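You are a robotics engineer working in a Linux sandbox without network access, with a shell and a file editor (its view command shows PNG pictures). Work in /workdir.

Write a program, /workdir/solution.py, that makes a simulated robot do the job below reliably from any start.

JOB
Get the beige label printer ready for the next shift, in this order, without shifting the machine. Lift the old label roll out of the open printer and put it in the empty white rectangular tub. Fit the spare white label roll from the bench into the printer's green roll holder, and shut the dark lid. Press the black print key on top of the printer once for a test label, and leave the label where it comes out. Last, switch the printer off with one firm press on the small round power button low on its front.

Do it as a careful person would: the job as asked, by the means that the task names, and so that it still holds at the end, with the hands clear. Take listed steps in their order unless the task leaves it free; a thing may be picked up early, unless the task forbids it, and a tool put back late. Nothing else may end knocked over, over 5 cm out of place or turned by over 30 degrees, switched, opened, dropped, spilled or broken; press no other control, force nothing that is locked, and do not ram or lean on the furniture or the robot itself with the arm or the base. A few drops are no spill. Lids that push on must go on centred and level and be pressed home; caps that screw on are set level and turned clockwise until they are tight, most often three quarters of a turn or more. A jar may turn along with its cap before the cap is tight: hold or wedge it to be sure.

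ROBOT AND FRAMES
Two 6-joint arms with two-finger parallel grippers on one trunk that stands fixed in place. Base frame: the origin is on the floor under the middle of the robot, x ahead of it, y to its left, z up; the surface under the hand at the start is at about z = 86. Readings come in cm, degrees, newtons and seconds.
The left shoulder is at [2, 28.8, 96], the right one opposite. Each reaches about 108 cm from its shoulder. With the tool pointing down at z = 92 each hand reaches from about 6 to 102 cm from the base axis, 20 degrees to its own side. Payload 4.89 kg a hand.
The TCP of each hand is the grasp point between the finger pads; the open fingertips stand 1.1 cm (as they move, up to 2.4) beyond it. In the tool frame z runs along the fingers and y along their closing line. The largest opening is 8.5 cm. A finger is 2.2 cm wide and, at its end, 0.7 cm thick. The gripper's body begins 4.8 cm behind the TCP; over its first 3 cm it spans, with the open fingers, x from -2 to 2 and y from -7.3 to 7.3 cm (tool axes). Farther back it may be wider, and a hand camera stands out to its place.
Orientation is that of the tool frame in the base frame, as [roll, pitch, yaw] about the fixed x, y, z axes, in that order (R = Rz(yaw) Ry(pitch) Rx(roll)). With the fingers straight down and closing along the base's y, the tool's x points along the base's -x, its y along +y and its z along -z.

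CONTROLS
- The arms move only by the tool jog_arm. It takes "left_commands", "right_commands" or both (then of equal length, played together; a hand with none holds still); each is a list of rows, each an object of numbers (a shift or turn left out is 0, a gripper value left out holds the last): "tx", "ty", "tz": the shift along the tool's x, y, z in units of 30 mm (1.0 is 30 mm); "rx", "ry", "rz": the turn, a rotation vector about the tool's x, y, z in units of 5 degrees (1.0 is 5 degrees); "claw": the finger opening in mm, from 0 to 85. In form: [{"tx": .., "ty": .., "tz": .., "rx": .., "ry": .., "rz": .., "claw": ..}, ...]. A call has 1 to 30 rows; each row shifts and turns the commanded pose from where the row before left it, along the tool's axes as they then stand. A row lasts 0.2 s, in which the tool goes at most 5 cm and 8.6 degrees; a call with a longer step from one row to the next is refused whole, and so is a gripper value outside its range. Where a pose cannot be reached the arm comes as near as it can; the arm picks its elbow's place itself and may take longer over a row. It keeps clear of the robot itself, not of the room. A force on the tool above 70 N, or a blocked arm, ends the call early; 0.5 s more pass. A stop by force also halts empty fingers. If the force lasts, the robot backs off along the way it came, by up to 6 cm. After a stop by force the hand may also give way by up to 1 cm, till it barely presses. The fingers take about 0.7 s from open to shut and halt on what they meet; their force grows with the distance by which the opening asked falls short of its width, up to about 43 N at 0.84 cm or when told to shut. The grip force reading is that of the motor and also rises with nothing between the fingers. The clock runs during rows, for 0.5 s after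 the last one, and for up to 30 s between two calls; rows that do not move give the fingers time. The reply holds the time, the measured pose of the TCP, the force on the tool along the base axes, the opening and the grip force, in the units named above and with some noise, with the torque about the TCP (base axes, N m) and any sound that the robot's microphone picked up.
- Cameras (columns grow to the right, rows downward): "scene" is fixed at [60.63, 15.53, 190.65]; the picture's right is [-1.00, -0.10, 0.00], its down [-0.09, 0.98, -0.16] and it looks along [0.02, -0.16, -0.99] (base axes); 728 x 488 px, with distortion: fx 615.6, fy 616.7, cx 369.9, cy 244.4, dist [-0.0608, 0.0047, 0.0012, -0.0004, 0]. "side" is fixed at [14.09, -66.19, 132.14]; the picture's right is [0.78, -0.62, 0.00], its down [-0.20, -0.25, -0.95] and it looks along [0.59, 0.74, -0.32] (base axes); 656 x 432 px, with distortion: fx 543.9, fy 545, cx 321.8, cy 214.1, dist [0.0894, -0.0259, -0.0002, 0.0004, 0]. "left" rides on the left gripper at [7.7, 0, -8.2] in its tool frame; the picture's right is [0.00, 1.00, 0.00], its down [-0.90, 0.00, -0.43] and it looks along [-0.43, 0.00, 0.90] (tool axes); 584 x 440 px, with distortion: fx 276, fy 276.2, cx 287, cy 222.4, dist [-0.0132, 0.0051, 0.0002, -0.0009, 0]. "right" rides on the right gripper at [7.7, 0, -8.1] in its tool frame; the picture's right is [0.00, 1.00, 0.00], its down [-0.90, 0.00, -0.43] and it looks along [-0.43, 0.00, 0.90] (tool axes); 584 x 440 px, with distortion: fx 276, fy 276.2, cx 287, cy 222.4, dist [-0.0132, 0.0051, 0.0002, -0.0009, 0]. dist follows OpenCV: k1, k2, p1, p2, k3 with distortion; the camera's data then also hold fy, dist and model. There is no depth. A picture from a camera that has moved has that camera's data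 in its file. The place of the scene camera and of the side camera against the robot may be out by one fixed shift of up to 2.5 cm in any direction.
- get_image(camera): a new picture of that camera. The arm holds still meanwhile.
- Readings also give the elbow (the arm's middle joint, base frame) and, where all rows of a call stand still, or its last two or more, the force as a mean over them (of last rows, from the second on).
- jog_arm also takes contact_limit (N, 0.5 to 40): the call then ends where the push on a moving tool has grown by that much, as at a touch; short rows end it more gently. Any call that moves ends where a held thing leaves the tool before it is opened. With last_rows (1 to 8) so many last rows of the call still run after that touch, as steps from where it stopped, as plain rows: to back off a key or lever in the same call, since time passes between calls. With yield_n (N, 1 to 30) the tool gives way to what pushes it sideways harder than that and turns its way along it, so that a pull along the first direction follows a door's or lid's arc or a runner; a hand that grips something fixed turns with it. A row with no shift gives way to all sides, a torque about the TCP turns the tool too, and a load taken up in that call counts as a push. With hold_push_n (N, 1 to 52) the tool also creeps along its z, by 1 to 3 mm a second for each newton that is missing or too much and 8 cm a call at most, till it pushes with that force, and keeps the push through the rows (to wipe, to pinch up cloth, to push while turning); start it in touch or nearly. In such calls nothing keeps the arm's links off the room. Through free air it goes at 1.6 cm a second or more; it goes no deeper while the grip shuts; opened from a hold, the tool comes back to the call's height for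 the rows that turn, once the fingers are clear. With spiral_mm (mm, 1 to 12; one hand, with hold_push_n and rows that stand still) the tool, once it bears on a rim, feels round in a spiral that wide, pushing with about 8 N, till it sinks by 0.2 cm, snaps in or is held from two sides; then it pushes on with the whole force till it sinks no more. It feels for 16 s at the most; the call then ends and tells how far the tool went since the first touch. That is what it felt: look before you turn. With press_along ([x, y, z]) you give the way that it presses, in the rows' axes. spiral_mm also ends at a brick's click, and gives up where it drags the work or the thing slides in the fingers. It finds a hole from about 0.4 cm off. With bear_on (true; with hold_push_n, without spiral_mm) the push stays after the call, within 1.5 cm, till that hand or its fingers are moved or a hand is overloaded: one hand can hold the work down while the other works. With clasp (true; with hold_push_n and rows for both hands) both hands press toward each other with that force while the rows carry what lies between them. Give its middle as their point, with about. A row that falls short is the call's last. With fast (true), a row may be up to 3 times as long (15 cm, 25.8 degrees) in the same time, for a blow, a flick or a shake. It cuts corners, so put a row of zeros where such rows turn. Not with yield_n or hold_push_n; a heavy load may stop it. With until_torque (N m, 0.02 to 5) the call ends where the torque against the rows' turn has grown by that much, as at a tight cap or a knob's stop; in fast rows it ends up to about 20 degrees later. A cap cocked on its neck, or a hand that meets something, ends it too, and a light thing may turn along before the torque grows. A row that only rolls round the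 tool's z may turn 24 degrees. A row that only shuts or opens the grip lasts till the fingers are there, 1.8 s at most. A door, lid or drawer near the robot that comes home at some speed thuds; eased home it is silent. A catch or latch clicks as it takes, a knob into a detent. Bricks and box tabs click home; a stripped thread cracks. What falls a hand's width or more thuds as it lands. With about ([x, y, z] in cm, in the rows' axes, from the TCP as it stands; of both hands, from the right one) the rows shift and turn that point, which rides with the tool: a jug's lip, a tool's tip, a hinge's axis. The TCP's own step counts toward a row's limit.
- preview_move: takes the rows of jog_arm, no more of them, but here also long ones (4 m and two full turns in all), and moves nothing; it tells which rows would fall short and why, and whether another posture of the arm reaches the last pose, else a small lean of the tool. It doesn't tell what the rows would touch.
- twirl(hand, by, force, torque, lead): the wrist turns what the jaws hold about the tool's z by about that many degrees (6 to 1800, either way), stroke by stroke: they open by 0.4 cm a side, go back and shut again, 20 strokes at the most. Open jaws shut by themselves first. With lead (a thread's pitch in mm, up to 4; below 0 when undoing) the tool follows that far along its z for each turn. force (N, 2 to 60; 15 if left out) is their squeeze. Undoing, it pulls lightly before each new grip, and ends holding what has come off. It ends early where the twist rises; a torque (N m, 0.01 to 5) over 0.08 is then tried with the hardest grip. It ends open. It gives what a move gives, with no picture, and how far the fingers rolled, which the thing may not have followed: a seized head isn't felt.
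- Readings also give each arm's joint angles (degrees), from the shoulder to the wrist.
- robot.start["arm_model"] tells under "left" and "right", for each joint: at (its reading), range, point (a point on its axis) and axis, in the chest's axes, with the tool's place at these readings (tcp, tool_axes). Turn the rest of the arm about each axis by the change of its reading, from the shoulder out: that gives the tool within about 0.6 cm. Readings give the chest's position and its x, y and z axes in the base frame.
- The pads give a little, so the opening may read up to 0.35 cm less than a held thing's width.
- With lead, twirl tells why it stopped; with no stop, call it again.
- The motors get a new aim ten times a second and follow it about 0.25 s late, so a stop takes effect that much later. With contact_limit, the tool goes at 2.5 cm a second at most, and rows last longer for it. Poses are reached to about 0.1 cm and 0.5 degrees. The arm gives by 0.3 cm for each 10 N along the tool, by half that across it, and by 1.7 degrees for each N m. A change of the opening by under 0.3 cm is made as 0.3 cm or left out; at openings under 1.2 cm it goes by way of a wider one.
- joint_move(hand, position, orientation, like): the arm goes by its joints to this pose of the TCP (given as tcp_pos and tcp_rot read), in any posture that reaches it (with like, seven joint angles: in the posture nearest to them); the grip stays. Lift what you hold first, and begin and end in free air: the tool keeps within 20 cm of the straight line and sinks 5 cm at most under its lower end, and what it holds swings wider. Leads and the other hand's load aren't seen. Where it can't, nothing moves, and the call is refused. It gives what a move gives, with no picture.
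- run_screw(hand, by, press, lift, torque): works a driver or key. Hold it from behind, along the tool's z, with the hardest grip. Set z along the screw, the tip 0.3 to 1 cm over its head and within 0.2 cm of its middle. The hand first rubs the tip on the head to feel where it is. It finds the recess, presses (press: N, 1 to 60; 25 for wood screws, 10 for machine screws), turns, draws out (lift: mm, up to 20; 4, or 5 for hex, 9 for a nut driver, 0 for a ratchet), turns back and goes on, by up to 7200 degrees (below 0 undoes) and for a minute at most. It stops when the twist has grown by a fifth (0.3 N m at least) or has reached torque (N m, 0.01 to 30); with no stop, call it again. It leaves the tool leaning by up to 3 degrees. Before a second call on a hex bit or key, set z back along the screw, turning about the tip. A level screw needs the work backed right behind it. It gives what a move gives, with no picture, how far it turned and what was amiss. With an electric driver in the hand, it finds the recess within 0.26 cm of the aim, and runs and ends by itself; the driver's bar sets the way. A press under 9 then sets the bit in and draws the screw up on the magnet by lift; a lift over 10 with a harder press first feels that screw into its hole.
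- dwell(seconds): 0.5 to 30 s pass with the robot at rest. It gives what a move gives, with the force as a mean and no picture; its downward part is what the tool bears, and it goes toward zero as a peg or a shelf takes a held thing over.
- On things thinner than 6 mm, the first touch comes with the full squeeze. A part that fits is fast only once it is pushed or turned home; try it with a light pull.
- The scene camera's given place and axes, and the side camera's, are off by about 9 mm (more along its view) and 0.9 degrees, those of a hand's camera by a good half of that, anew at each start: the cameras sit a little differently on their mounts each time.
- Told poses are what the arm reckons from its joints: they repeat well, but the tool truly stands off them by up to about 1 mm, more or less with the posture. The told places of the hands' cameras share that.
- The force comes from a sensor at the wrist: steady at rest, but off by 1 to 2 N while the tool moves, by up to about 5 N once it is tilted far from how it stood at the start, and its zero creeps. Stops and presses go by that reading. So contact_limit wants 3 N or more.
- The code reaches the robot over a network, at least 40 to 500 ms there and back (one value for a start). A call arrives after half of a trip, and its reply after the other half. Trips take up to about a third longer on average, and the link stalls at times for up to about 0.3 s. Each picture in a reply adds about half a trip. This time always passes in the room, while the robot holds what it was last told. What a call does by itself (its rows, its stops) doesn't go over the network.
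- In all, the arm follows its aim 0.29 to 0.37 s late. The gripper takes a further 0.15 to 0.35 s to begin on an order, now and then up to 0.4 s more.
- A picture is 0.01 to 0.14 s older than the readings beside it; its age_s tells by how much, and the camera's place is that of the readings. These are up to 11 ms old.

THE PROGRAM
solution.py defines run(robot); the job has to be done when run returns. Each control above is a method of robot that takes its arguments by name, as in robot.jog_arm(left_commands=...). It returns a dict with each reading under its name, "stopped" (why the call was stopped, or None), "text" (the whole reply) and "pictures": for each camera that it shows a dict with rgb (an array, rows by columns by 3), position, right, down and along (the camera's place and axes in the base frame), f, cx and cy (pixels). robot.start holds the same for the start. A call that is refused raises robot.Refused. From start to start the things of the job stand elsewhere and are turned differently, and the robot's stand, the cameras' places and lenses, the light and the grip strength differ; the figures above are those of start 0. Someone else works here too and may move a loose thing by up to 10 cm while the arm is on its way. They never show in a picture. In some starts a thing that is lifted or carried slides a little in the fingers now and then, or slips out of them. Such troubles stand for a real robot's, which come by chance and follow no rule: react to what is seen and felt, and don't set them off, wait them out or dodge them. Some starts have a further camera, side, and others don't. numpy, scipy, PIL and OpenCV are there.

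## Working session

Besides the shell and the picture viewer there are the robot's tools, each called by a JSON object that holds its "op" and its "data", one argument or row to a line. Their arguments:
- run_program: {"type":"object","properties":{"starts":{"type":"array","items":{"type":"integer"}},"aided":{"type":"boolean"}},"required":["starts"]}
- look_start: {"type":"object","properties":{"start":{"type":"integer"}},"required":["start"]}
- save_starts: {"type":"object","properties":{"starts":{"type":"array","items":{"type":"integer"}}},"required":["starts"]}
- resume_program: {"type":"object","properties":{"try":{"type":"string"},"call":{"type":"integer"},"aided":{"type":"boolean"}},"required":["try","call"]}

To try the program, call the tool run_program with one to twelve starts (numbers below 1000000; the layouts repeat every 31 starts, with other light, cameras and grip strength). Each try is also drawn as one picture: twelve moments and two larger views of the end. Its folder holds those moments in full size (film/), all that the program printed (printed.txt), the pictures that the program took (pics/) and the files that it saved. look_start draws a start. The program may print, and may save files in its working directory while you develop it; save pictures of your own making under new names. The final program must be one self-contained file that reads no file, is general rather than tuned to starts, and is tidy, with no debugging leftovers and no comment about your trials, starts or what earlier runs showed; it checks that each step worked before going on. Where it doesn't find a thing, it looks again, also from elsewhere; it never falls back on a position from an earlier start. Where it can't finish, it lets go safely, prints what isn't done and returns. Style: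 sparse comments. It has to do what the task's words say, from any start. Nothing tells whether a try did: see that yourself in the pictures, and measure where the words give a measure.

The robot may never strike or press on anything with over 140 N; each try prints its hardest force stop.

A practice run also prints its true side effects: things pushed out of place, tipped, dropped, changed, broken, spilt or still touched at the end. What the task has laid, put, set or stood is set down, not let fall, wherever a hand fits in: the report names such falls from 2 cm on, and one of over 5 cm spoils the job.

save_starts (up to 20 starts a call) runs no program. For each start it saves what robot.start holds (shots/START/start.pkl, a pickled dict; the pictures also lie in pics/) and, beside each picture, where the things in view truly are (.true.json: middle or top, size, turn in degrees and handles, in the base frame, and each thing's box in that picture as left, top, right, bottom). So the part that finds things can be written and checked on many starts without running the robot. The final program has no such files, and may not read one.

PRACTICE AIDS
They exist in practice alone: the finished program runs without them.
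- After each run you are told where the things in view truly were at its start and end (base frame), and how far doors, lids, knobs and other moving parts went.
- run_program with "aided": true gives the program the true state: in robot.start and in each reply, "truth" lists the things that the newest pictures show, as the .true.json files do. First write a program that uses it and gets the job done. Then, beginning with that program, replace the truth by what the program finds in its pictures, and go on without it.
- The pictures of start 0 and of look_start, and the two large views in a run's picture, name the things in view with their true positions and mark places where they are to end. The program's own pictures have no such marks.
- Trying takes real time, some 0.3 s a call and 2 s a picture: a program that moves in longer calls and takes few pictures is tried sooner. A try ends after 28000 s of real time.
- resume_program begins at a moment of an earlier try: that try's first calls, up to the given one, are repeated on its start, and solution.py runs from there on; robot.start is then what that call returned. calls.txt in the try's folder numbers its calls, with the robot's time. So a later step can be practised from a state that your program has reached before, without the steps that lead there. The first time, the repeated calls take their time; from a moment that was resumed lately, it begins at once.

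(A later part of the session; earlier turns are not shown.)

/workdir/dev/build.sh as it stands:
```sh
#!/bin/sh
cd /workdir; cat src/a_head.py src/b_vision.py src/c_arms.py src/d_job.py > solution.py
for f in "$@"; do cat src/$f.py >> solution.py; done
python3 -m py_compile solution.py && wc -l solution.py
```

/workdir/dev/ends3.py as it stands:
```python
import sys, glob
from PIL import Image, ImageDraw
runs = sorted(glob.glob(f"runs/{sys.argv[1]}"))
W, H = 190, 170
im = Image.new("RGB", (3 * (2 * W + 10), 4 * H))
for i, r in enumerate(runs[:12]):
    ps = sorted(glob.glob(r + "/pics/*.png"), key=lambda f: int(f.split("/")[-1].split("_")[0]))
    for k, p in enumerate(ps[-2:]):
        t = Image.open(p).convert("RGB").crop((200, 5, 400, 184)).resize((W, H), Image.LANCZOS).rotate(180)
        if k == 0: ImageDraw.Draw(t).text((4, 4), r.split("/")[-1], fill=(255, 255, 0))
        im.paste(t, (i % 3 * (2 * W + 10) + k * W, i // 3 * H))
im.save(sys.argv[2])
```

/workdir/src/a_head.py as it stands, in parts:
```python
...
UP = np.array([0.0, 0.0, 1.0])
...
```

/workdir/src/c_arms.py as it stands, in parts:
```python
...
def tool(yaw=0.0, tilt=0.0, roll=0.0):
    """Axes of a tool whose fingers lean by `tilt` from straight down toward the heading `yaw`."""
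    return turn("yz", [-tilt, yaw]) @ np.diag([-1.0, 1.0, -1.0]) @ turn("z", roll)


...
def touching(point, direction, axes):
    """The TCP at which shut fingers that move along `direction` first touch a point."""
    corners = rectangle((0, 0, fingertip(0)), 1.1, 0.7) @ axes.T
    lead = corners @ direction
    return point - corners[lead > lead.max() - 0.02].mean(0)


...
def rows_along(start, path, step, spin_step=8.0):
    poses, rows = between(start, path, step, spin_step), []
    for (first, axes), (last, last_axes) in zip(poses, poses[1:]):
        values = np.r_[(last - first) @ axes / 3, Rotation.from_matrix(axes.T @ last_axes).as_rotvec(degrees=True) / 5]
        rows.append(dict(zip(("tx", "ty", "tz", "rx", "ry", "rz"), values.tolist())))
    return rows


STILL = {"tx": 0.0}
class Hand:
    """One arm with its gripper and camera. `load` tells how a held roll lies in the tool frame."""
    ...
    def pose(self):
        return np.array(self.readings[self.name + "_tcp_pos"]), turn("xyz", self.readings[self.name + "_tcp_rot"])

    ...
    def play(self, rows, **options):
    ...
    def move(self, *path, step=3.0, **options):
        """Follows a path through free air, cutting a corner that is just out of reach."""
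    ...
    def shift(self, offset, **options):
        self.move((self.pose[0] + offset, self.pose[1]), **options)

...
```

View /tmp/ends34.png

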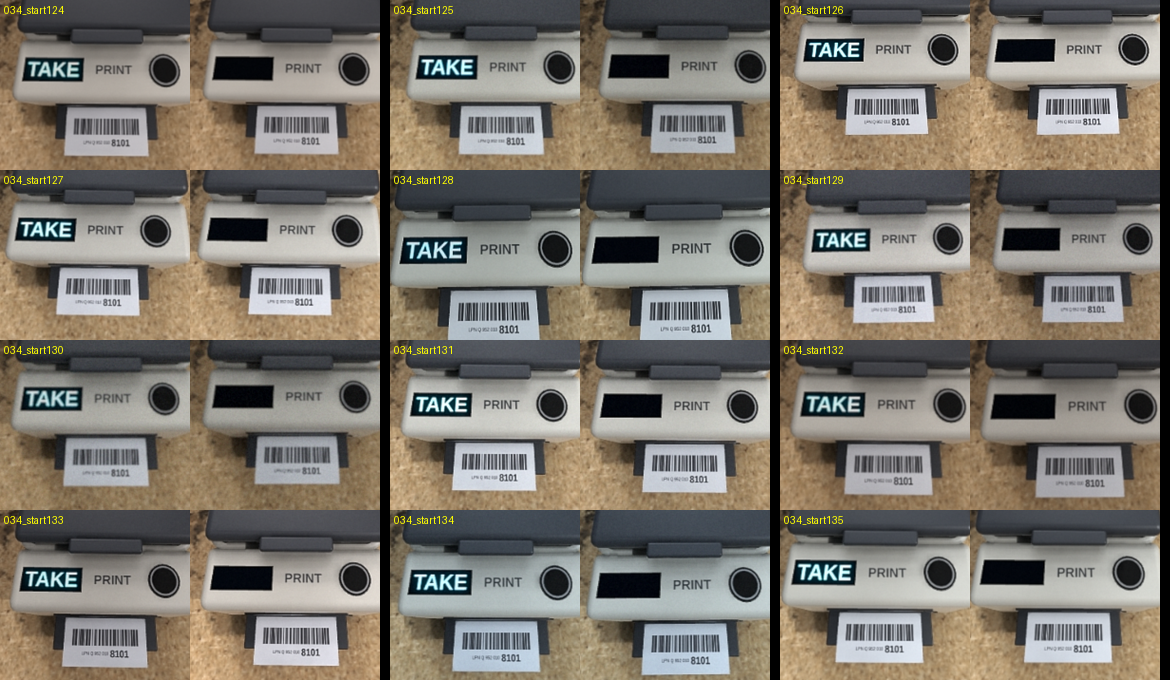

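View /workdir/runs/034_start133/film.png

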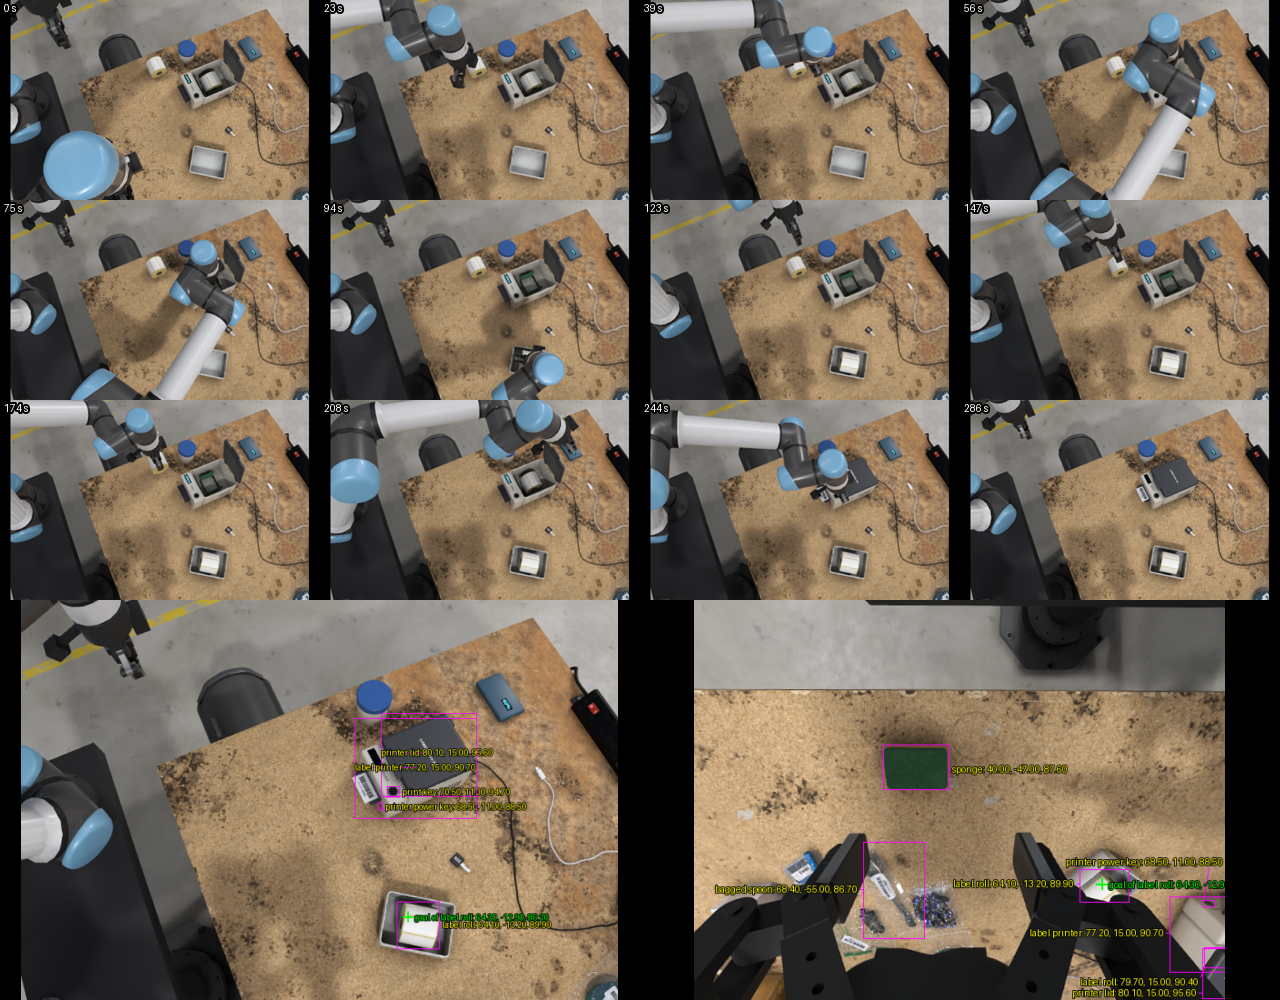

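{"op": "run_program", "data": {
  "starts": [136,137,138,139,140,141,142,5003,27411,90210,314159,777001]
}}

```text
start 136: the program ran to its end; ended at 309 s after 149 calls; force stops 0; side effects: none; picture: runs/035_start136/film.png
truly, at the start (base frame, cm): label roll middle [84.7, 15.0, 90.4], turned -90.0 degrees; sorting tub top [60.8, -20.0, 86.2], turned -116.0 degrees; label roll middle [67.3, 31.0, 89.5], turned -90.0 degrees; printer lid middle [91.7, 15.0, 102.6], turned to 78.0 degrees (shut 0.0, open 105.0); print key middle [75.5, 11.0, 94.7], slid to -0.0 (shut 0.0, open 0.2); printer power key middle [73.5, 11.0, 88.5], slid to -0.0 (shut 0.0, open 0.2); label printer middle [82.2, 15.0, 90.7], turned -90.0 degrees; jar lid middle [82.0, 32.0, 93.1], turned -90.0 degrees
truly, at the end (base frame, cm): label roll middle [60.3, -20.8, 90.0], turned -26.0 degrees; sorting tub top [60.8, -20.0, 86.2], turned -116.0 degrees; label roll middle [84.7, 14.9, 90.3], turned -90.0 degrees; printer lid middle [85.1, 15.0, 95.6], turned to -0.0 degrees (shut 0.0, open 105.0); print key middle [75.5, 11.0, 94.7], slid to -0.0 (shut 0.0, open 0.2); printer power key middle [73.5, 11.0, 88.5], slid to -0.0 (shut 0.0, open 0.2); label printer middle [82.2, 15.0, 90.7], turned -90.0 degrees; sponge middle [45.0, -47.0, 87.6]; sorting tub middle [60.8, -20.0, 88.0], turned -116.0 degrees
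truly, parts that move: printer lid turns from 0 (shut) to 105 (open) degrees: 78 at the start, -0 to 78 on the way, -0 at the end; print key slides from 0 (shut) to 2 (open) mm: -0 at the start, -0 to -0 on the way, -0 at the end; printer power key slides from 0 (shut) to 2 (open) mm: -0 at the start, -0 to -0 on the way, -0 at the end; power strip switch turns from -12 (shut) to 12 (open) degrees: 12 at the start, 12 to 12 on the way, 12 at the end
The printer is ready and switched off.

start 137: the program ran to its end; ended at 320 s after 191 calls; force stops 0; side effects: none; picture: runs/035_start137/film.png
truly, at the start (base frame, cm): label roll middle [84.7, 15.0, 90.4], turned -90.0 degrees; sorting tub top [77.8, -19.1, 86.2], turned -53.0 degrees; label roll middle [67.3, 31.0, 89.5], turned -90.0 degrees; printer lid middle [91.7, 15.0, 102.6], turned to 78.0 degrees (shut 0.0, open 105.0); print key middle [75.5, 11.0, 94.7], slid to -0.0 (shut 0.0, open 0.2); printer power key middle [73.5, 11.0, 88.5], slid to -0.0 (shut 0.0, open 0.2); label printer middle [82.2, 15.0, 90.7], turned -90.0 degrees
truly, at the end (base frame, cm): label roll middle [77.2, -19.4, 90.0], turned -53.0 degrees; label roll middle [84.7, 14.9, 90.3], turned -90.0 degrees; printer lid middle [85.1, 15.0, 95.6], turned to -0.0 degrees (shut 0.0, open 105.0); print key middle [75.5, 11.0, 94.7], slid to -0.0 (shut 0.0, open 0.2); printer power key middle [73.5, 11.0, 88.5], slid to -0.0 (shut 0.0, open 0.2); label printer middle [82.2, 15.0, 90.7], turned -90.0 degrees; sponge middle [45.0, -47.0, 87.6]
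truly, parts that move: printer lid turns from 0 (shut) to 105 (open) degrees: 78 at the start, -0 to 78 on the way, -0 at the end; print key slides from 0 (shut) to 2 (open) mm: -0 at the start, -0 to -0 on the way, -0 at the end; printer power key slides from 0 (shut) to 2 (open) mm: -0 at the start, -0 to -0 on the way, -0 at the end; power strip switch turns from -12 (shut) to 12 (open) degrees: 12 at the start, 12 to 12 on the way, 12 at the end; top left drawer slides from 0 (shut) to 420 (open) mm: 0 at the start, 0 to 0 on the way, 0 at the end; second left drawer slides from 0 (shut) to 420 (open) mm: 0 at the start, 0 to 0 on the way, 0 at the end
Trouble: the roll slipped out of the fingers.
Trouble: the roll slipped out of the fingers.
The printer is ready and switched off.

start 138: the program ran to its end; ended at 345 s after 188 calls; force stops 0; side effects: none; picture: runs/035_start138/film.png
truly, at the start (base frame, cm): label roll middle [84.7, 15.0, 90.4], turned -90.0 degrees; sorting tub top [66.6, -27.5, 86.2], turned -79.0 degrees; label roll middle [67.3, 31.0, 89.5], turned -90.0 degrees; printer lid middle [91.7, 15.0, 102.6], turned to 78.0 degrees (shut 0.0, open 105.0); print key middle [75.5, 11.0, 94.7], slid to -0.0 (shut 0.0, open 0.2); printer power key middle [73.5, 11.0, 88.5], slid to -0.0 (shut 0.0, open 0.2); label printer middle [82.2, 15.0, 90.7], turned -90.0 degrees
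truly, at the end (base frame, cm): label roll middle [65.5, -27.8, 90.0], turned -79.0 degrees; label roll middle [84.7, 14.8, 90.3], turned -90.0 degrees; printer lid middle [85.1, 15.0, 95.6], turned to -0.0 degrees (shut 0.0, open 105.0); print key middle [75.5, 11.0, 94.7], slid to -0.0 (shut 0.0, open 0.2); printer power key middle [73.5, 11.0, 88.5], slid to -0.0 (shut 0.0, open 0.2); label printer middle [82.2, 15.0, 90.7], turned -90.0 degrees; sponge middle [45.0, -47.0, 87.6]; sorting tub middle [66.6, -27.5, 88.0], turned -79.0 degrees
truly, parts that move: printer lid turns from 0 (shut) to 105 (open) degrees: 78 at the start, -0 to 78 on the way, -0 at the end; print key slides from 0 (shut) to 2 (open) mm: -0 at the start, -0 to -0 on the way, -0 at the end; printer power key slides from 0 (shut) to 2 (open) mm: -0 at the start, -0 to -0 on the way, -0 at the end; spray bottle trigger turns from 0 (shut) to 20 (open) degrees: -0 at the start, -0 to -0 on the way, -0 at the end; power strip switch turns from -12 (shut) to 12 (open) degrees: 12 at the start, 12 to 12 on the way, 12 at the end
Trouble: the roll slipped out of the fingers.
The printer is ready and switched off.

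start 139: the program ran to its end; ended at 246 s after 152 calls; force stops 0; side effects: none; picture: runs/035_start139/film.png
truly, at the start (base frame, cm): label roll middle [84.7, 15.0, 90.4], turned -90.0 degrees; sorting tub top [70.5, -13.2, 86.2], turned 142.0 degrees; label roll middle [67.3, 31.0, 89.5], turned -90.0 degrees; printer lid middle [91.7, 15.0, 102.6], turned to 78.0 degrees (shut 0.0, open 105.0); print key middle [75.5, 11.0, 94.7], slid to -0.0 (shut 0.0, open 0.2); printer power key middle [73.5, 11.0, 88.5], slid to -0.0 (shut 0.0, open 0.2); label printer middle [82.2, 15.0, 90.7], turned -90.0 degrees
truly, at the end (base frame, cm): label roll middle [69.7, -14.0, 90.0], turned -37.0 degrees; label roll middle [84.7, 14.9, 90.3], turned -90.0 degrees; printer lid middle [85.1, 15.0, 95.6], turned to -0.0 degrees (shut 0.0, open 105.0); print key middle [75.5, 11.0, 94.7], slid to -0.0 (shut 0.0, open 0.2); printer power key middle [73.5, 11.0, 88.5], slid to -0.0 (shut 0.0, open 0.2); label printer middle [82.2, 15.0, 90.7], turned -90.0 degrees; sponge middle [45.0, -47.0, 87.6]
truly, parts that move: printer lid turns from 0 (shut) to 105 (open) degrees: 78 at the start, -0 to 78 on the way, -0 at the end; print key slides from 0 (shut) to 2 (open) mm: -0 at the start, -0 to -0 on the way, -0 at the end; printer power key slides from 0 (shut) to 2 (open) mm: -0 at the start, -0 to -0 on the way, -0 at the end; spray bottle trigger turns from 0 (shut) to 20 (open) degrees: -0 at the start, -0 to -0 on the way, -0 at the end; power strip switch turns from -12 (shut) to 12 (open) degrees: 12 at the start, 12 to 12 on the way, 12 at the end
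The printer is ready and switched off.

start 140: the program ran to its end; ended at 244 s after 152 calls; force stops 0; side effects: none; picture: runs/035_start140/film.png
truly, at the start (base frame, cm): label roll middle [84.7, 10.0, 90.4], turned -90.0 degrees; sorting tub top [74.0, -19.6, 86.2], turned -162.0 degrees; label roll middle [67.3, 26.0, 89.5], turned -90.0 degrees; printer lid middle [91.7, 10.0, 102.6], turned to 78.0 degrees (shut 0.0, open 105.0); print key middle [75.5, 6.0, 94.7], slid to -0.0 (shut 0.0, open 0.2); printer power key middle [73.5, 6.0, 88.5], slid to -0.0 (shut 0.0, open 0.2); label printer middle [82.2, 10.0, 90.7], turned -90.0 degrees
truly, at the end (base frame, cm): label roll middle [74.0, -19.6, 89.9], turned -73.0 degrees; sorting tub top [74.0, -19.6, 86.2], turned -162.0 degrees; label roll middle [84.7, 10.0, 90.3], turned -90.0 degrees; printer lid middle [85.1, 10.0, 95.6], turned to -0.0 degrees (shut 0.0, open 105.0); print key middle [75.5, 6.0, 94.7], slid to -0.0 (shut 0.0, open 0.2); printer power key middle [73.5, 6.0, 88.5], slid to -0.0 (shut 0.0, open 0.2); label printer middle [82.2, 10.0, 90.7], turned -90.0 degrees; sponge middle [45.0, -52.0, 87.6]
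truly, parts that move: printer lid turns from 0 (shut) to 105 (open) degrees: 78 at the start, -0 to 78 on the way, -0 at the end; print key slides from 0 (shut) to 2 (open) mm: -0 at the start, -0 to -0 on the way, -0 at the end; printer power key slides from 0 (shut) to 2 (open) mm: -0 at the start, -0 to -0 on the way, -0 at the end; spray bottle trigger turns from 0 (shut) to 20 (open) degrees: -0 at the start, -0 to -0 on the way, -0 at the end; power strip switch turns from -12 (shut) to 12 (open) degrees: 12 at the start, 12 to 12 on the way, 12 at the end; top left drawer slides from 0 (shut) to 420 (open) mm: 0 at the start, 0 to 0 on the way, 0 at the end; second left drawer slides from 0 (shut) to 420 (open) mm: 0 at the start, 0 to 0 on the way, 0 at the end
The printer is ready and switched off.

start 141: the program ran to its end; ended at 245 s after 148 calls; force stops 0; side effects: none; picture: runs/035_start141/film.png
truly, at the start (base frame, cm): label roll middle [84.7, 10.0, 90.4], turned -90.0 degrees; sorting tub top [62.5, -25.2, 86.2], turned -11.0 degrees; label roll middle [67.3, 26.0, 89.5], turned -90.0 degrees; printer lid middle [91.7, 10.0, 102.6], turned to 78.0 degrees (shut 0.0, open 105.0); print key middle [75.5, 6.0, 94.7], slid to -0.0 (shut 0.0, open 0.2); printer power key middle [73.5, 6.0, 88.5], slid to -0.0 (shut 0.0, open 0.2); label printer middle [82.2, 10.0, 90.7], turned -90.0 degrees
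truly, at the end (base frame, cm): label roll middle [62.6, -25.2, 89.9], turned -101.0 degrees; sorting tub top [62.5, -25.2, 86.2], turned -11.0 degrees; label roll middle [84.7, 10.0, 90.3], turned -90.0 degrees; printer lid middle [85.1, 10.0, 95.6], turned to -0.0 degrees (shut 0.0, open 105.0); print key middle [75.5, 6.0, 94.7], slid to -0.0 (shut 0.0, open 0.2); printer power key middle [73.5, 6.0, 88.5], slid to -0.0 (shut 0.0, open 0.2); label printer middle [82.2, 10.0, 90.7], turned -90.0 degrees; sponge middle [45.0, -52.0, 87.6]; sorting tub middle [62.5, -25.2, 88.0], turned -11.0 degrees
truly, parts that move: printer lid turns from 0 (shut) to 105 (open) degrees: 78 at the start, -0 to 78 on the way, -0 at the end; print key slides from 0 (shut) to 2 (open) mm: -0 at the start, -0 to -0 on the way, -0 at the end; printer power key slides from 0 (shut) to 2 (open) mm: -0 at the start, -0 to -0 on the way, -0 at the end; power strip switch turns from -12 (shut) to 12 (open) degrees: 12 at the start, 12 to 12 on the way, 12 at the end; spray bottle trigger turns from 0 (shut) to 20 (open) degrees: -0 at the start, -0 to -0 on the way, -0 at the end; second left drawer slides from 0 (shut) to 420 (open) mm: 0 at the start, 0 to 0 on the way, 0 at the end
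The printer is ready and switched off.

start 142: the program ran to its end; ended at 284 s after 152 calls; force stops 0; side effects: none; picture: runs/035_start142/film.png
truly, at the start (base frame, cm): label roll middle [84.7, 10.0, 90.4], turned -90.0 degrees; sorting tub top [66.4, -12.1, 86.2], turned -2.0 degrees; label roll middle [67.3, 26.0, 89.5], turned -90.0 degrees; printer lid middle [91.7, 10.0, 102.6], turned to 78.0 degrees (shut 0.0, open 105.0); print key middle [75.5, 6.0, 94.7], slid to -0.0 (shut 0.0, open 0.2); printer power key middle [73.5, 6.0, 88.5], slid to -0.0 (shut 0.0, open 0.2); label printer middle [82.2, 10.0, 90.7], turned -90.0 degrees
truly, at the end (base frame, cm): label roll middle [66.3, -12.1, 89.9], turned -91.0 degrees; sorting tub top [66.4, -12.1, 86.2], turned -2.0 degrees; label roll middle [84.8, 10.0, 90.3], turned -90.0 degrees; printer lid middle [85.1, 10.0, 95.6], turned to -0.0 degrees (shut 0.0, open 105.0); print key middle [75.5, 6.0, 94.7], slid to -0.0 (shut 0.0, open 0.2); printer power key middle [73.5, 6.0, 88.5], slid to -0.0 (shut 0.0, open 0.2); label printer middle [82.2, 10.0, 90.7], turned -90.0 degrees; sponge middle [45.0, -52.0, 87.6]
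truly, parts that move: printer lid turns from 0 (shut) to 105 (open) degrees: 78 at the start, -0 to 78 on the way, -0 at the end; print key slides from 0 (shut) to 2 (open) mm: -0 at the start, -0 to -0 on the way, -0 at the end; printer power key slides from 0 (shut) to 2 (open) mm: -0 at the start, -0 to -0 on the way, -0 at the end; power strip switch turns from -12 (shut) to 12 (open) degrees: 12 at the start, 12 to 12 on the way, 12 at the end
The printer is ready and switched off.

start 5003: the program ran to its end; ended at 264 s after 150 calls; force stops 0; side effects: none; picture: runs/035_start5003/film.png
truly, at the start (base frame, cm): label roll middle [84.7, 15.0, 90.4], turned -90.0 degrees; sorting tub top [60.8, -20.0, 86.2], turned -116.0 degrees; label roll middle [67.3, 31.0, 89.5], turned -90.0 degrees; printer lid middle [91.7, 15.0, 102.6], turned to 78.0 degrees (shut 0.0, open 105.0); print key middle [75.5, 11.0, 94.7], slid to -0.0 (shut 0.0, open 0.2); label printer middle [82.2, 15.0, 90.7], turned -90.0 degrees
truly, at the end (base frame, cm): label roll middle [60.3, -20.7, 90.0], turned -26.0 degrees; sorting tub top [60.8, -20.0, 86.2], turned -116.0 degrees; label roll middle [84.8, 14.8, 90.3], turned -90.0 degrees; printer lid middle [85.1, 15.0, 95.6], turned to -0.0 degrees (shut 0.0, open 105.0); print key middle [75.5, 11.0, 94.7], slid to -0.0 (shut 0.0, open 0.2); printer power key middle [73.5, 11.0, 88.5], slid to -0.0 (shut 0.0, open 0.2); label printer middle [82.2, 15.0, 90.7], turned -90.0 degrees; sponge middle [45.0, -47.0, 87.6]; sorting tub middle [60.8, -20.0, 88.0], turned -116.0 degrees
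truly, parts that move: printer lid turns from 0 (shut) to 105 (open) degrees: 78 at the start, -0 to 78 on the way, -0 at the end; print key slides from 0 (shut) to 2 (open) mm: -0 at the start, -0 to -0 on the way, -0 at the end; printer power key slides from 0 (shut) to 2 (open) mm: -0 at the start, -0 to -0 on the way, -0 at the end; power strip switch turns from -12 (shut) to 12 (open) degrees: 12 at the start, 12 to 12 on the way, 12 at the end; spray bottle trigger turns from 0 (shut) to 20 (open) degrees: -0 at the start, -0 to -0 on the way, -0 at the end
The printer is ready and switched off.

start 27411: the program ran to its end; ended at 259 s after 152 calls; force stops 0; side effects: none; picture: runs/035_start27411/film.png
truly, at the start (base frame, cm): label roll middle [84.7, 10.0, 90.4], turned -90.0 degrees; sorting tub top [71.5, -18.5, 86.2], turned -146.0 degrees; label roll middle [67.3, 26.0, 89.5], turned -90.0 degrees; printer lid middle [91.7, 10.0, 102.6], turned to 78.0 degrees (shut 0.0, open 105.0); print key middle [75.5, 6.0, 94.7], slid to -0.0 (shut 0.0, open 0.2); printer power key middle [73.5, 6.0, 88.5], slid to -0.0 (shut 0.0, open 0.2); label printer middle [82.2, 10.0, 90.7], turned -90.0 degrees; sorting tub middle [71.5, -18.5, 88.0], turned -146.0 degrees
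truly, at the end (base frame, cm): label roll middle [71.7, -18.5, 89.9], turned -56.0 degrees; sorting tub top [71.5, -18.5, 86.2], turned -146.0 degrees; label roll middle [84.7, 10.0, 90.3], turned -90.0 degrees; printer lid middle [85.1, 10.0, 95.6], turned to -0.0 degrees (shut 0.0, open 105.0); print key middle [75.5, 6.0, 94.7], slid to -0.0 (shut 0.0, open 0.2); printer power key middle [73.5, 6.0, 88.5], slid to -0.0 (shut 0.0, open 0.2); label printer middle [82.2, 10.0, 90.7], turned -90.0 degrees; sponge middle [45.0, -52.0, 87.6]
truly, parts that move: printer lid turns from 0 (shut) to 105 (open) degrees: 78 at the start, -0 to 78 on the way, -0 at the end; print key slides from 0 (shut) to 2 (open) mm: -0 at the start, -0 to -0 on the way, -0 at the end; printer power key slides from 0 (shut) to 2 (open) mm: -0 at the start, -0 to -0 on the way, -0 at the end; spray bottle trigger turns from 0 (shut) to 20 (open) degrees: -0 at the start, -0 to -0 on the way, -0 at the end; power strip switch turns from -12 (shut) to 12 (open) degrees: 12 at the start, 12 to 12 on the way, 12 at the end; second left drawer slides from 0 (shut) to 420 (open) mm: 0 at the start, 0 to 0 on the way, 0 at the end
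The printer is ready and switched off.

start 90210: the program ran to its end; ended at 255 s after 147 calls; force stops 0; side effects: none; picture: runs/035_start90210/film.png
truly, at the start (base frame, cm): label roll middle [84.7, 10.0, 90.4], turned -90.0 degrees; sorting tub top [71.6, -26.7, 86.2], turned -12.0 degrees; label roll middle [67.3, 26.0, 89.5], turned -90.0 degrees; printer lid middle [91.7, 10.0, 102.6], turned to 78.0 degrees (shut 0.0, open 105.0); print key middle [75.5, 6.0, 94.7], slid to -0.0 (shut 0.0, open 0.2); printer power key middle [73.5, 6.0, 88.5], slid to -0.0 (shut 0.0, open 0.2); label printer middle [82.2, 10.0, 90.7], turned -90.0 degrees; sorting tub middle [71.6, -26.7, 88.0], turned -12.0 degrees
truly, at the end (base frame, cm): label roll middle [71.7, -26.6, 89.9], turned -102.0 degrees; sorting tub top [71.6, -26.7, 86.2], turned -12.0 degrees; label roll middle [84.7, 9.9, 90.3], turned -90.0 degrees; printer lid middle [85.1, 10.0, 95.6], turned to -0.0 degrees (shut 0.0, open 105.0); print key middle [75.5, 6.0, 94.7], slid to -0.0 (shut 0.0, open 0.2); printer power key middle [73.5, 6.0, 88.5], slid to -0.0 (shut 0.0, open 0.2); label printer middle [82.2, 10.0, 90.7], turned -90.0 degrees; sponge middle [45.0, -52.0, 87.6]
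truly, parts that move: printer lid turns from 0 (shut) to 105 (open) degrees: 78 at the start, -0 to 78 on the way, -0 at the end; print key slides from 0 (shut) to 2 (open) mm: -0 at the start, -0 to -0 on the way, -0 at the end; printer power key slides from 0 (shut) to 2 (open) mm: -0 at the start, -0 to -0 on the way, -0 at the end; spray bottle trigger turns from 0 (shut) to 20 (open) degrees: -0 at the start, -0 to -0 on the way, -0 at the end; power strip switch turns from -12 (shut) to 12 (open) degrees: 12 at the start, 12 to 12 on the way, 12 at the end
The printer is ready and switched off.

start 314159: the program ran to its end; ended at 244 s after 152 calls; force stops 0; side effects: none; picture: runs/035_start314159/film.png
truly, at the start (base frame, cm): label roll middle [79.7, 10.0, 90.4], turned -90.0 degrees; sorting tub top [64.5, -10.4, 86.2], turned 102.0 degrees; label roll middle [62.3, 26.0, 89.5], turned -90.0 degrees; printer lid middle [86.7, 10.0, 102.6], turned to 78.0 degrees (shut 0.0, open 105.0); print key middle [70.5, 6.0, 94.7], slid to -0.0 (shut 0.0, open 0.2); printer power key middle [68.5, 6.0, 88.5], slid to -0.0 (shut 0.0, open 0.2); label printer middle [77.2, 10.0, 90.7], turned -90.0 degrees
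truly, at the end (base frame, cm): label roll middle [63.5, -10.8, 90.0], turned -78.0 degrees; sorting tub top [64.5, -10.4, 86.2], turned 102.0 degrees; label roll middle [79.8, 10.0, 90.3], turned -90.0 degrees; printer lid middle [80.1, 10.0, 95.6], turned to -0.0 degrees (shut 0.0, open 105.0); print key middle [70.5, 6.0, 94.7], slid to -0.0 (shut 0.0, open 0.2); printer power key middle [68.5, 6.0, 88.5], slid to -0.0 (shut 0.0, open 0.2); label printer middle [77.2, 10.0, 90.7], turned -90.0 degrees; sponge middle [40.0, -52.0, 87.6]
truly, parts that move: printer lid turns from 0 (shut) to 105 (open) degrees: 78 at the start, -0 to 78 on the way, -0 at the end; print key slides from 0 (shut) to 2 (open) mm: -0 at the start, -0 to -0 on the way, -0 at the end; printer power key slides from 0 (shut) to 2 (open) mm: -0 at the start, -0 to -0 on the way, -0 at the end; spray bottle trigger turns from 0 (shut) to 20 (open) degrees: -0 at the start, -0 to -0 on the way, -0 at the end; power strip switch turns from -12 (shut) to 12 (open) degrees: 12 at the start, 12 to 12 on the way, 12 at the end
Trouble: the left hand met something.
The printer is ready and switched off.

start 777001: the program ran to its end; ended at 264 s after 155 calls; force stops 0; side effects: none; picture: runs/035_start777001/film.png
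truly, at the start (base frame, cm): label roll middle [84.7, 10.0, 90.4], turned -90.0 degrees; sorting tub top [62.5, -25.2, 86.2], turned -11.0 degrees; label roll middle [67.3, 26.0, 89.5], turned -90.0 degrees; printer lid middle [91.7, 10.0, 102.6], turned to 78.0 degrees (shut 0.0, open 105.0); print key middle [75.5, 6.0, 94.7], slid to -0.0 (shut 0.0, open 0.2); printer power key middle [73.5, 6.0, 88.5], slid to -0.0 (shut 0.0, open 0.2); label printer middle [82.2, 10.0, 90.7], turned -90.0 degrees
truly, at the end (base frame, cm): label roll middle [62.6, -25.3, 89.9], turned -100.0 degrees; label roll middle [84.9, 10.0, 90.3], turned -89.0 degrees; printer lid middle [85.1, 10.0, 95.6], turned to -0.0 degrees (shut 0.0, open 105.0); print key middle [75.5, 6.0, 94.7], slid to -0.0 (shut 0.0, open 0.2); printer power key middle [73.5, 6.0, 88.5], slid to -0.0 (shut 0.0, open 0.2); label printer middle [82.2, 10.0, 90.7], turned -90.0 degrees; sponge middle [45.0, -52.0, 87.6]; sorting tub middle [62.5, -25.2, 88.0], turned -11.0 degrees
truly, parts that move: printer lid turns from 0 (shut) to 105 (open) degrees: 78 at the start, -0 to 78 on the way, -0 at the end; print key slides from 0 (shut) to 2 (open) mm: -0 at the start, -0 to -0 on the way, -0 at the end; printer power key slides from 0 (shut) to 2 (open) mm: -0 at the start, -0 to -0 on the way, -0 at the end; power strip switch turns from -12 (shut) to 12 (open) degrees: 12 at the start, 12 to 12 on the way, 12 at the end; top left drawer slides from 0 (shut) to 420 (open) mm: 0 at the start, 0 to 0 on the way, 0 at the end; spray bottle trigger turns from 0 (shut) to 20 (open) degrees: -0 at the start, -0 to -0 on the way, -0 at the end; second left drawer slides from 0 (shut) to 420 (open) mm: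 0 at the start, 0 to 0 on the way, 0 at the end
The printer is ready and switched off.
```

```bash
cd /workdir && tail -42 runs/035_start314159/calls.txt | tr '\n' ';'; echo; tail -36 runs/034_start129/calls.txt | tr '\n' ';'; echo; ls runs/035_start314159/pics/*.png | tail -9; python3 dev/ends3.py '035_*' /tmp/ends35.png
```

```text
111 176.0 s jog_arm;112 178.1 s jog_arm;113 180.7 s jog_arm;114 182.1 s jog_arm;115 182.1 s preview_move;116 184.2 s jog_arm;117 184.3 s get_image;118 186.3 s jog_arm;119 187.2 s jog_arm;120 187.3 s preview_move;121 188.3 s jog_arm;122 188.4 s get_image;123 191.3 s jog_arm;124 192.7 s jog_arm;125 193.6 s jog_arm;126 194.4 s jog_arm;127 194.5 s preview_move;128 196.2 s jog_arm;129 196.3 s get_image;130 199.2 s jog_arm;131 200.7 s jog_arm;132 204.0 s jog_arm;133 206.6 s dwell;134 206.7 s preview_move;135 208.4 s jog_arm;136 208.4 s get_image;137 210.4 s jog_arm;138 211.3 s jog_arm;139 211.4 s preview_move;140 212.4 s jog_arm;141 212.5 s get_image;142 217.8 s jog_arm;143 218.9 s jog_arm;144 226.1 s jog_arm;145 227.1 s jog_arm;146 230.5 s jog_arm;147 233.1 s dwell;148 235.2 s jog_arm;149 235.2 s preview_move;150 239.3 s jog_arm;151 239.4 s get_image;152 244.4 s jog_arm;
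108 167.7 s jog_arm;109 178.1 s jog_arm;110 180.2 s jog_arm;111 182.9 s jog_arm;112 184.1 s jog_arm;113 184.2 s preview_move;114 186.3 s jog_arm;115 186.5 s get_image;116 188.6 s jog_arm;117 189.6 s jog_arm;118 189.7 s preview_move;119 191.0 s jog_arm;120 191.1 s get_image;121 194.1 s jog_arm;122 195.5 s jog_arm;123 199.1 s jog_arm;124 201.8 s dwell;125 201.9 s preview_move;126 203.6 s jog_arm;127 203.8 s get_image;128 205.9 s jog_arm;129 206.8 s jog_arm;130 206.9 s preview_move;131 208.1 s jog_arm;132 208.2 s get_image;133 213.5 s jog_arm;134 220.7 s jog_arm;135 221.8 s jog_arm;136 225.5 s jog_arm;137 228.2 s dwell;138 230.3 s jog_arm;139 231.4 s jog_arm;140 231.5 s preview_move;141 235.7 s jog_arm;142 235.8 s get_image;143 240.9 s jog_arm;
runs/035_start314159/pics/122_left.png
runs/035_start314159/pics/126_left.png
runs/035_start314159/pics/131_left.png
runs/035_start314159/pics/142_left.png
runs/035_start314159/pics/148_left.png
runs/035_start314159/pics/156_left.png
runs/035_start314159/pics/164_left.png
runs/035_start314159/pics/169_left.png
runs/035_start314159/pics/181_left.png
```

View /tmp/ends35.png

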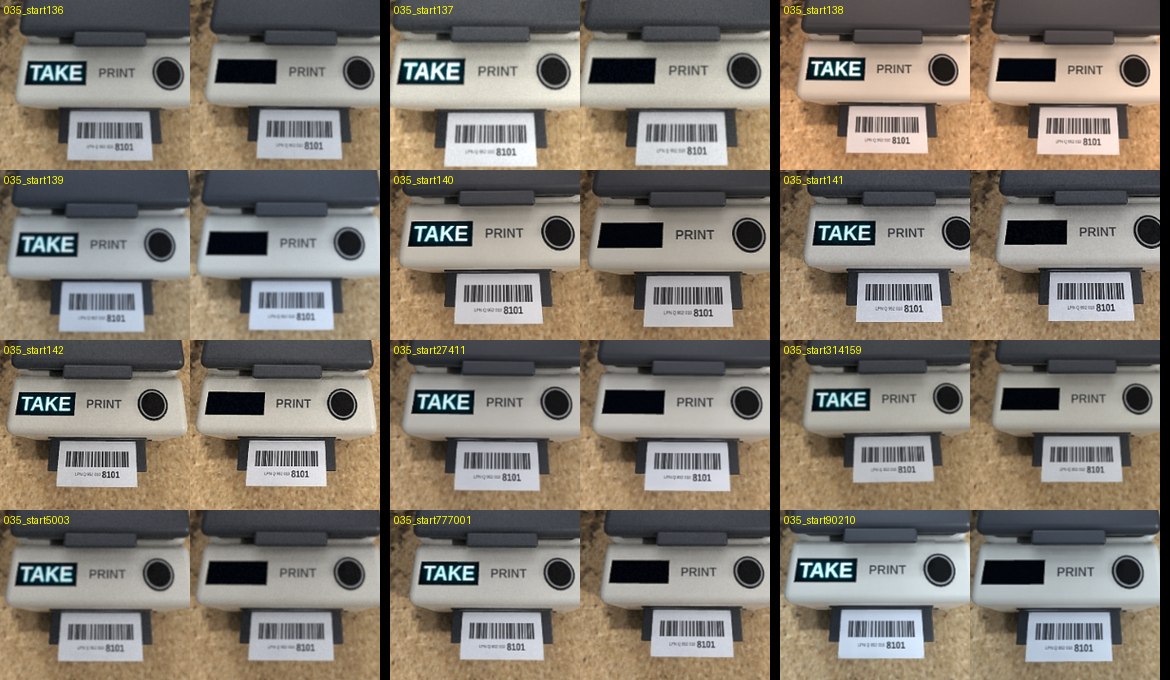

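```bash
cd /workdir && cp solution.py old/final_v3.py && cat > src/z_peek.py <<'EOF'
def run(robot):
    print(robot.start.get("text")); print(robot.start.get("stopped"))
    print(robot.dwell(seconds=1)["text"])
    robot.get_image(camera="left"); robot.get_image(camera="scene")
EOF
dev/build.sh z_peek
```

```text
1146 solution.py
```

{"op": "resume_program", "data": {
  "try": "runs/035_start314159",
  "call": 124
}}

```text
start 314159: the program ran to its end; ended at 195 s after 3 calls; force stops 0; side effects: printer lid is still touched; picture: runs/036_start314159/film.png
truly, at the start (base frame, cm): label roll middle [79.7, 10.0, 90.4], turned -90.0 degrees; sorting tub top [64.5, -10.4, 86.2], turned 102.0 degrees; label roll middle [62.3, 26.0, 89.5], turned -90.0 degrees; printer lid middle [86.7, 10.0, 102.6], turned to 78.0 degrees (shut 0.0, open 105.0); print key middle [70.5, 6.0, 94.7], slid to -0.0 (shut 0.0, open 0.2); printer power key middle [68.5, 6.0, 88.5], slid to -0.0 (shut 0.0, open 0.2); label printer middle [77.2, 10.0, 90.7], turned -90.0 degrees
truly, at the end (base frame, cm): label roll middle [63.5, -10.8, 90.0], turned -78.0 degrees; sorting tub top [64.5, -10.4, 86.2], turned 102.0 degrees; label roll middle [79.8, 10.0, 90.3], turned -90.0 degrees; printer lid middle [80.1, 10.0, 95.6], turned to -0.0 degrees (shut 0.0, open 105.0); print key middle [70.5, 6.0, 94.7], slid to -0.0 (shut 0.0, open 0.2); printer power key middle [68.5, 6.0, 88.5], slid to -0.0 (shut 0.0, open 0.2); label printer middle [77.2, 10.0, 90.7], turned -90.0 degrees; sorting tub middle [64.5, -10.4, 88.0], turned 102.0 degrees; lock box key middle [78.4, -11.1, 86.3], turned -70.0 degrees; jar lid middle [77.0, 27.0, 93.1], turned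 -90.0 degrees; small parts jar middle [77.0, 27.0, 89.7], turned -90.0 degrees; sponge middle [40.0, -52.0, 87.6]; white charging plug middle [103.5, -1.2, 86.3], turned 0.0 degrees; power bank middle [105.0, 18.5, 86.8], turned 0.0 degrees; white charging cord middle [104.0, -17.3, 86.3]; black printer cord middle [105.7, -17.2, 87.8]
truly, parts that move: printer lid turns from 0 (shut) to 105 (open) degrees: 78 at the start, -0 to 78 on the way, -0 at the end; print key slides from 0 (shut) to 2 (open) mm: -0 at the start, -0 to -0 on the way, -0 at the end; printer power key slides from 0 (shut) to 2 (open) mm: -0 at the start, -0 to -0 on the way, -0 at the end; spray bottle trigger turns from 0 (shut) to 20 (open) degrees: -0 at the start, -0 to -0 on the way, -0 at the end; power strip switch turns from -12 (shut) to 12 (open) degrees: 12 at the start, 12 to 12 on the way, 12 at the end
t: 192.7
left_tcp_pos: [71.28, 6.06, 98.38]
left_tcp_rot: [179.6, 11.8, -179.8]
left_ft_force: [-2.4, 1.1, 1.4]
left_moment: [-0.17, -0.26, -0.02]
left_gripper_width: 0.0
left_gripper_force: 32.2
left_joint angles: [19.9, 31.1, 0.0, 77.0, 119.0, 94.4, 19.8]
left_elbow: [26.4, 33.82, 132.41]
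right_tcp_pos: [36.07, -41.96, 116.02]
right_tcp_rot: [-180.0, -0.1, -179.9]
right_ft_force: [0.2, 0.1, 0.3]
right_moment: [-0.01, 0.04, -0.01]
right_gripper_width: 7.69
right_gripper_force: 0.0
right_joint angles: [-26.4, -30.4, 0.0, 109.2, 78.8, 90.0, -26.4]
right_elbow: [-13.01, -31.81, 132.71]
left joints allow a turn about the tool's z of: [190.0, -150.0]
chest position: [0.0, -0.0, 95.99]
chest axes: [[1.0, 0.0, 0.0], [0.0, 1.0, 0.0], [0.0, 0.0, 1.0]]
stopped in row 2 (left hand): the force on the tool changed by as much as was asked; the commanded pose now lies on the row's line, as far along as the tool got
stopped in row 2 (left hand): the force on the tool changed by as much as was asked; the commanded pose now lies on the row's line, as far along as the tool got
t: 194.2
left_tcp_pos: [71.29, 6.05, 98.38]
left_tcp_rot: [179.6, 11.8, -179.8]
left_ft_force: [-2.4, 0.8, 1.2]
left_mean force: [-2.37, 1.2, 1.2]
left_moment: [-0.14, -0.25, 0.01]
left_gripper_width: 0.0
left_gripper_force: 31.6
left_joint angles: [19.9, 31.2, 0.0, 76.9, 119.0, 94.4, 19.8]
left_elbow: [26.4, 33.82, 132.41]
right_tcp_pos: [36.07, -41.96, 116.02]
right_tcp_rot: [-180.0, -0.1, -179.9]
right_ft_force: [0.3, 0.0, 0.0]
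right_mean force: [0.24, 0.03, 0.19]
right_moment: [0.01, 0.06, -0.01]
right_gripper_width: 7.69
right_gripper_force: 0.1
right_joint angles: [-26.4, -30.4, 0.0, 109.2, 78.8, 90.0, -26.4]
right_elbow: [-13.01, -31.81, 132.71]
chest position: [0.0, -0.0, 95.99]
chest axes: [[1.0, 0.0, 0.0], [0.0, 1.0, 0.0], [0.0, 0.0, 1.0]]
```

```bash
cd /workdir && ls runs/036_start314159/pics/ && python3 - <<'EOF'
import glob
from PIL import Image
p=sorted(glob.glob('runs/036_start314159/pics/*left.png'))[-1]
Image.open(p).crop((170,120,410,360)).resize((720,720),Image.LANCZOS).save('/tmp/peek.png')
EOF
```

```text
153_left.json
153_left.png
154_scene.json
154_scene.png
```

View /tmp/peek.png

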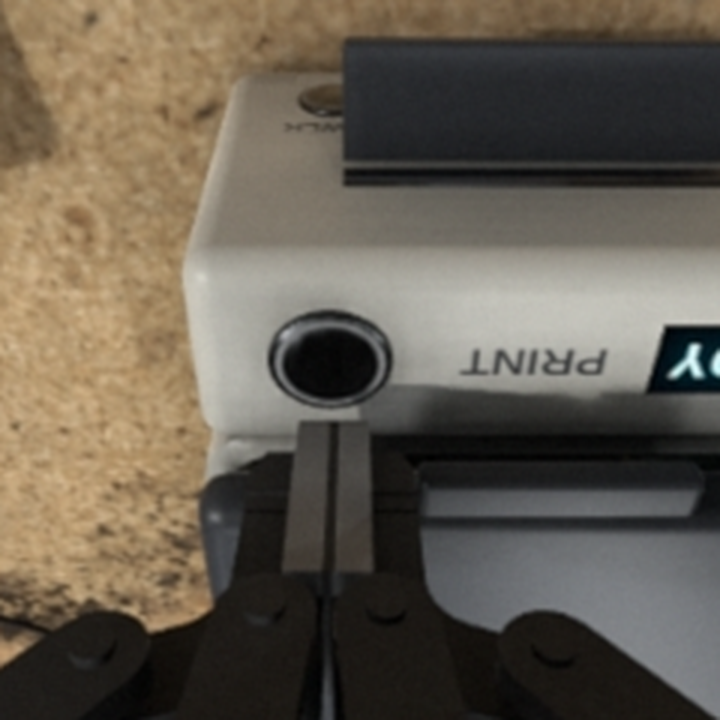

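```bash
cd /workdir && cat > src/z_peek.py <<'EOF'
def run(robot):
    R = dict(robot.start); h = Hand(robot, "left", R); A = tool(0, 12)
    h.shift(np.array([-0.5, 0, 1.5]))
    for dx, dy in [(0.1, 0), (0, 0), (-0.2, 0), (-0.4, 0), (-0.4, 0.25), (-0.4, -0.25), (-0.6, 0), (-0.6, 0.25), (-0.8, 0), (-1.0, 0), (-1.2, 0)]:
        P = touching(np.array([70.5 + dx, 6.0 + dy, 94.85]), -UP, A)
        h.move((P + 2 * UP, A))
        stop = h.play(rows_along(h.pose, [(P + 0.7 * UP, A)], 3) + [STILL], contact_limit=6); f = R["left_ft_force"]
        back = rows_along((P, A), [(P + 1.2 * UP, A)], 0.4)
        r = robot.jog_arm(left_commands=rows_along(h.pose, [(P - 0.85 * UP, A)], 0.15) + back, contact_limit=4, last_rows=len(back)); R.update(r)
        print(dx, dy, "approach stop", stop, f, "heard", r.get("heard"), [l[:30] for l in r["text"].split("\n") if "a touch in" in l], np.round(h.pose[0] - P, 2))
        h.shift(1.5 * UP)
EOF
dev/build.sh z_peek
```

```text
1153 solution.py
```

{"op": "resume_program", "data": {
  "try": "runs/035_start314159",
  "call": 124
}}

```text
start 314159: the program ran to its end; ended at 270 s after 45 calls; force stops 0; side effects: none; picture: runs/037_start314159/film.png
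truly, at the start (base frame, cm): label roll middle [79.7, 10.0, 90.4], turned -90.0 degrees; sorting tub top [64.5, -10.4, 86.2], turned 102.0 degrees; label roll middle [62.3, 26.0, 89.5], turned -90.0 degrees; printer lid middle [86.7, 10.0, 102.6], turned to 78.0 degrees (shut 0.0, open 105.0); print key middle [70.5, 6.0, 94.7], slid to -0.0 (shut 0.0, open 0.2); printer power key middle [68.5, 6.0, 88.5], slid to -0.0 (shut 0.0, open 0.2); label printer middle [77.2, 10.0, 90.7], turned -90.0 degrees
truly, at the end (base frame, cm): label roll middle [63.5, -10.8, 90.0], turned -78.0 degrees; sorting tub top [64.5, -10.4, 86.2], turned 102.0 degrees; label roll middle [79.8, 10.0, 90.3], turned -90.0 degrees; printer lid middle [80.1, 10.0, 95.6], turned to -0.0 degrees (shut 0.0, open 105.0); print key middle [70.5, 6.0, 94.7], slid to -0.0 (shut 0.0, open 0.2); printer power key middle [68.5, 6.0, 88.5], slid to -0.0 (shut 0.0, open 0.2); label printer middle [77.2, 10.0, 90.7], turned -90.0 degrees; sorting tub middle [64.5, -10.4, 88.0], turned 102.0 degrees; lock box key middle [78.4, -11.1, 86.3], turned -70.0 degrees; jar lid middle [77.0, 27.0, 93.1], turned -90.0 degrees; small parts jar middle [77.0, 27.0, 89.7], turned -90.0 degrees; sponge middle [40.0, -52.0, 87.6]; white charging plug middle [103.5, -1.2, 86.3], turned 0.0 degrees; power bank middle [105.0, 18.5, 86.8], turned 0.0 degrees; white charging cord middle [104.0, -17.3, 86.3]; black printer cord middle [105.7, -17.2, 87.8]
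truly, parts that move: printer lid turns from 0 (shut) to 105 (open) degrees: 78 at the start, -0 to 78 on the way, -0 at the end; print key slides from 0 (shut) to 2 (open) mm: -0 at the start, -0 to -0 on the way, -0 at the end; printer power key slides from 0 (shut) to 2 (open) mm: -0 at the start, -0 to -0 on the way, -0 at the end
0.1 0 approach stop False [-1.4, 1.1, -0.2] heard click ['a touch in row 8; it went on f'] [-0.03  0.04  1.13]
0 0 approach stop False [-1.4, 0.7, 0.3] heard click ['a touch in row 8; it went on f'] [-0.05 -0.01  1.14]
-0.2 0 approach stop False [-1.9, 0.6, 0.3] heard click ['a touch in row 8; it went on f'] [-0.02  0.02  1.15]
-0.4 0 approach stop False [-2.1, 1.3, -0.4] heard click ['a touch in row 9; it went on f'] [-0.08 -0.06  1.14]
-0.4 0.25 approach stop False [-1.5, 0.4, 0.3] heard click ['a touch in row 8; it went on f'] [0.   0.02 1.11]
-0.4 -0.25 approach stop False [-1.1, 1.2, 0.1] heard click ['a touch in row 8; it went on f'] [-0.01  0.    1.13]
-0.6 0 approach stop False [-1.6, 0.4, 0.0] heard click ['a touch in row 8; it went on f'] [0.02 0.02 1.12]
-0.6 0.25 approach stop False [-1.6, 0.8, 0.4] heard click ['a touch in row 9; it went on f'] [-0.01  0.    1.15]
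-0.8 0 approach stop False [-2.0, 1.0, 0.7] heard click ['a touch in row 8; it went on f'] [-0.04  0.    1.13]
-1.0 0 approach stop False [-2.0, 0.4, 0.5] heard click ['a touch in row 8; it went on f'] [-0.01  0.01  1.14]
-1.2 0 approach stop False [-2.4, 0.7, 0.0] heard click ['a touch in row 8; it went on f'] [-0.02  0.04  1.11]
```

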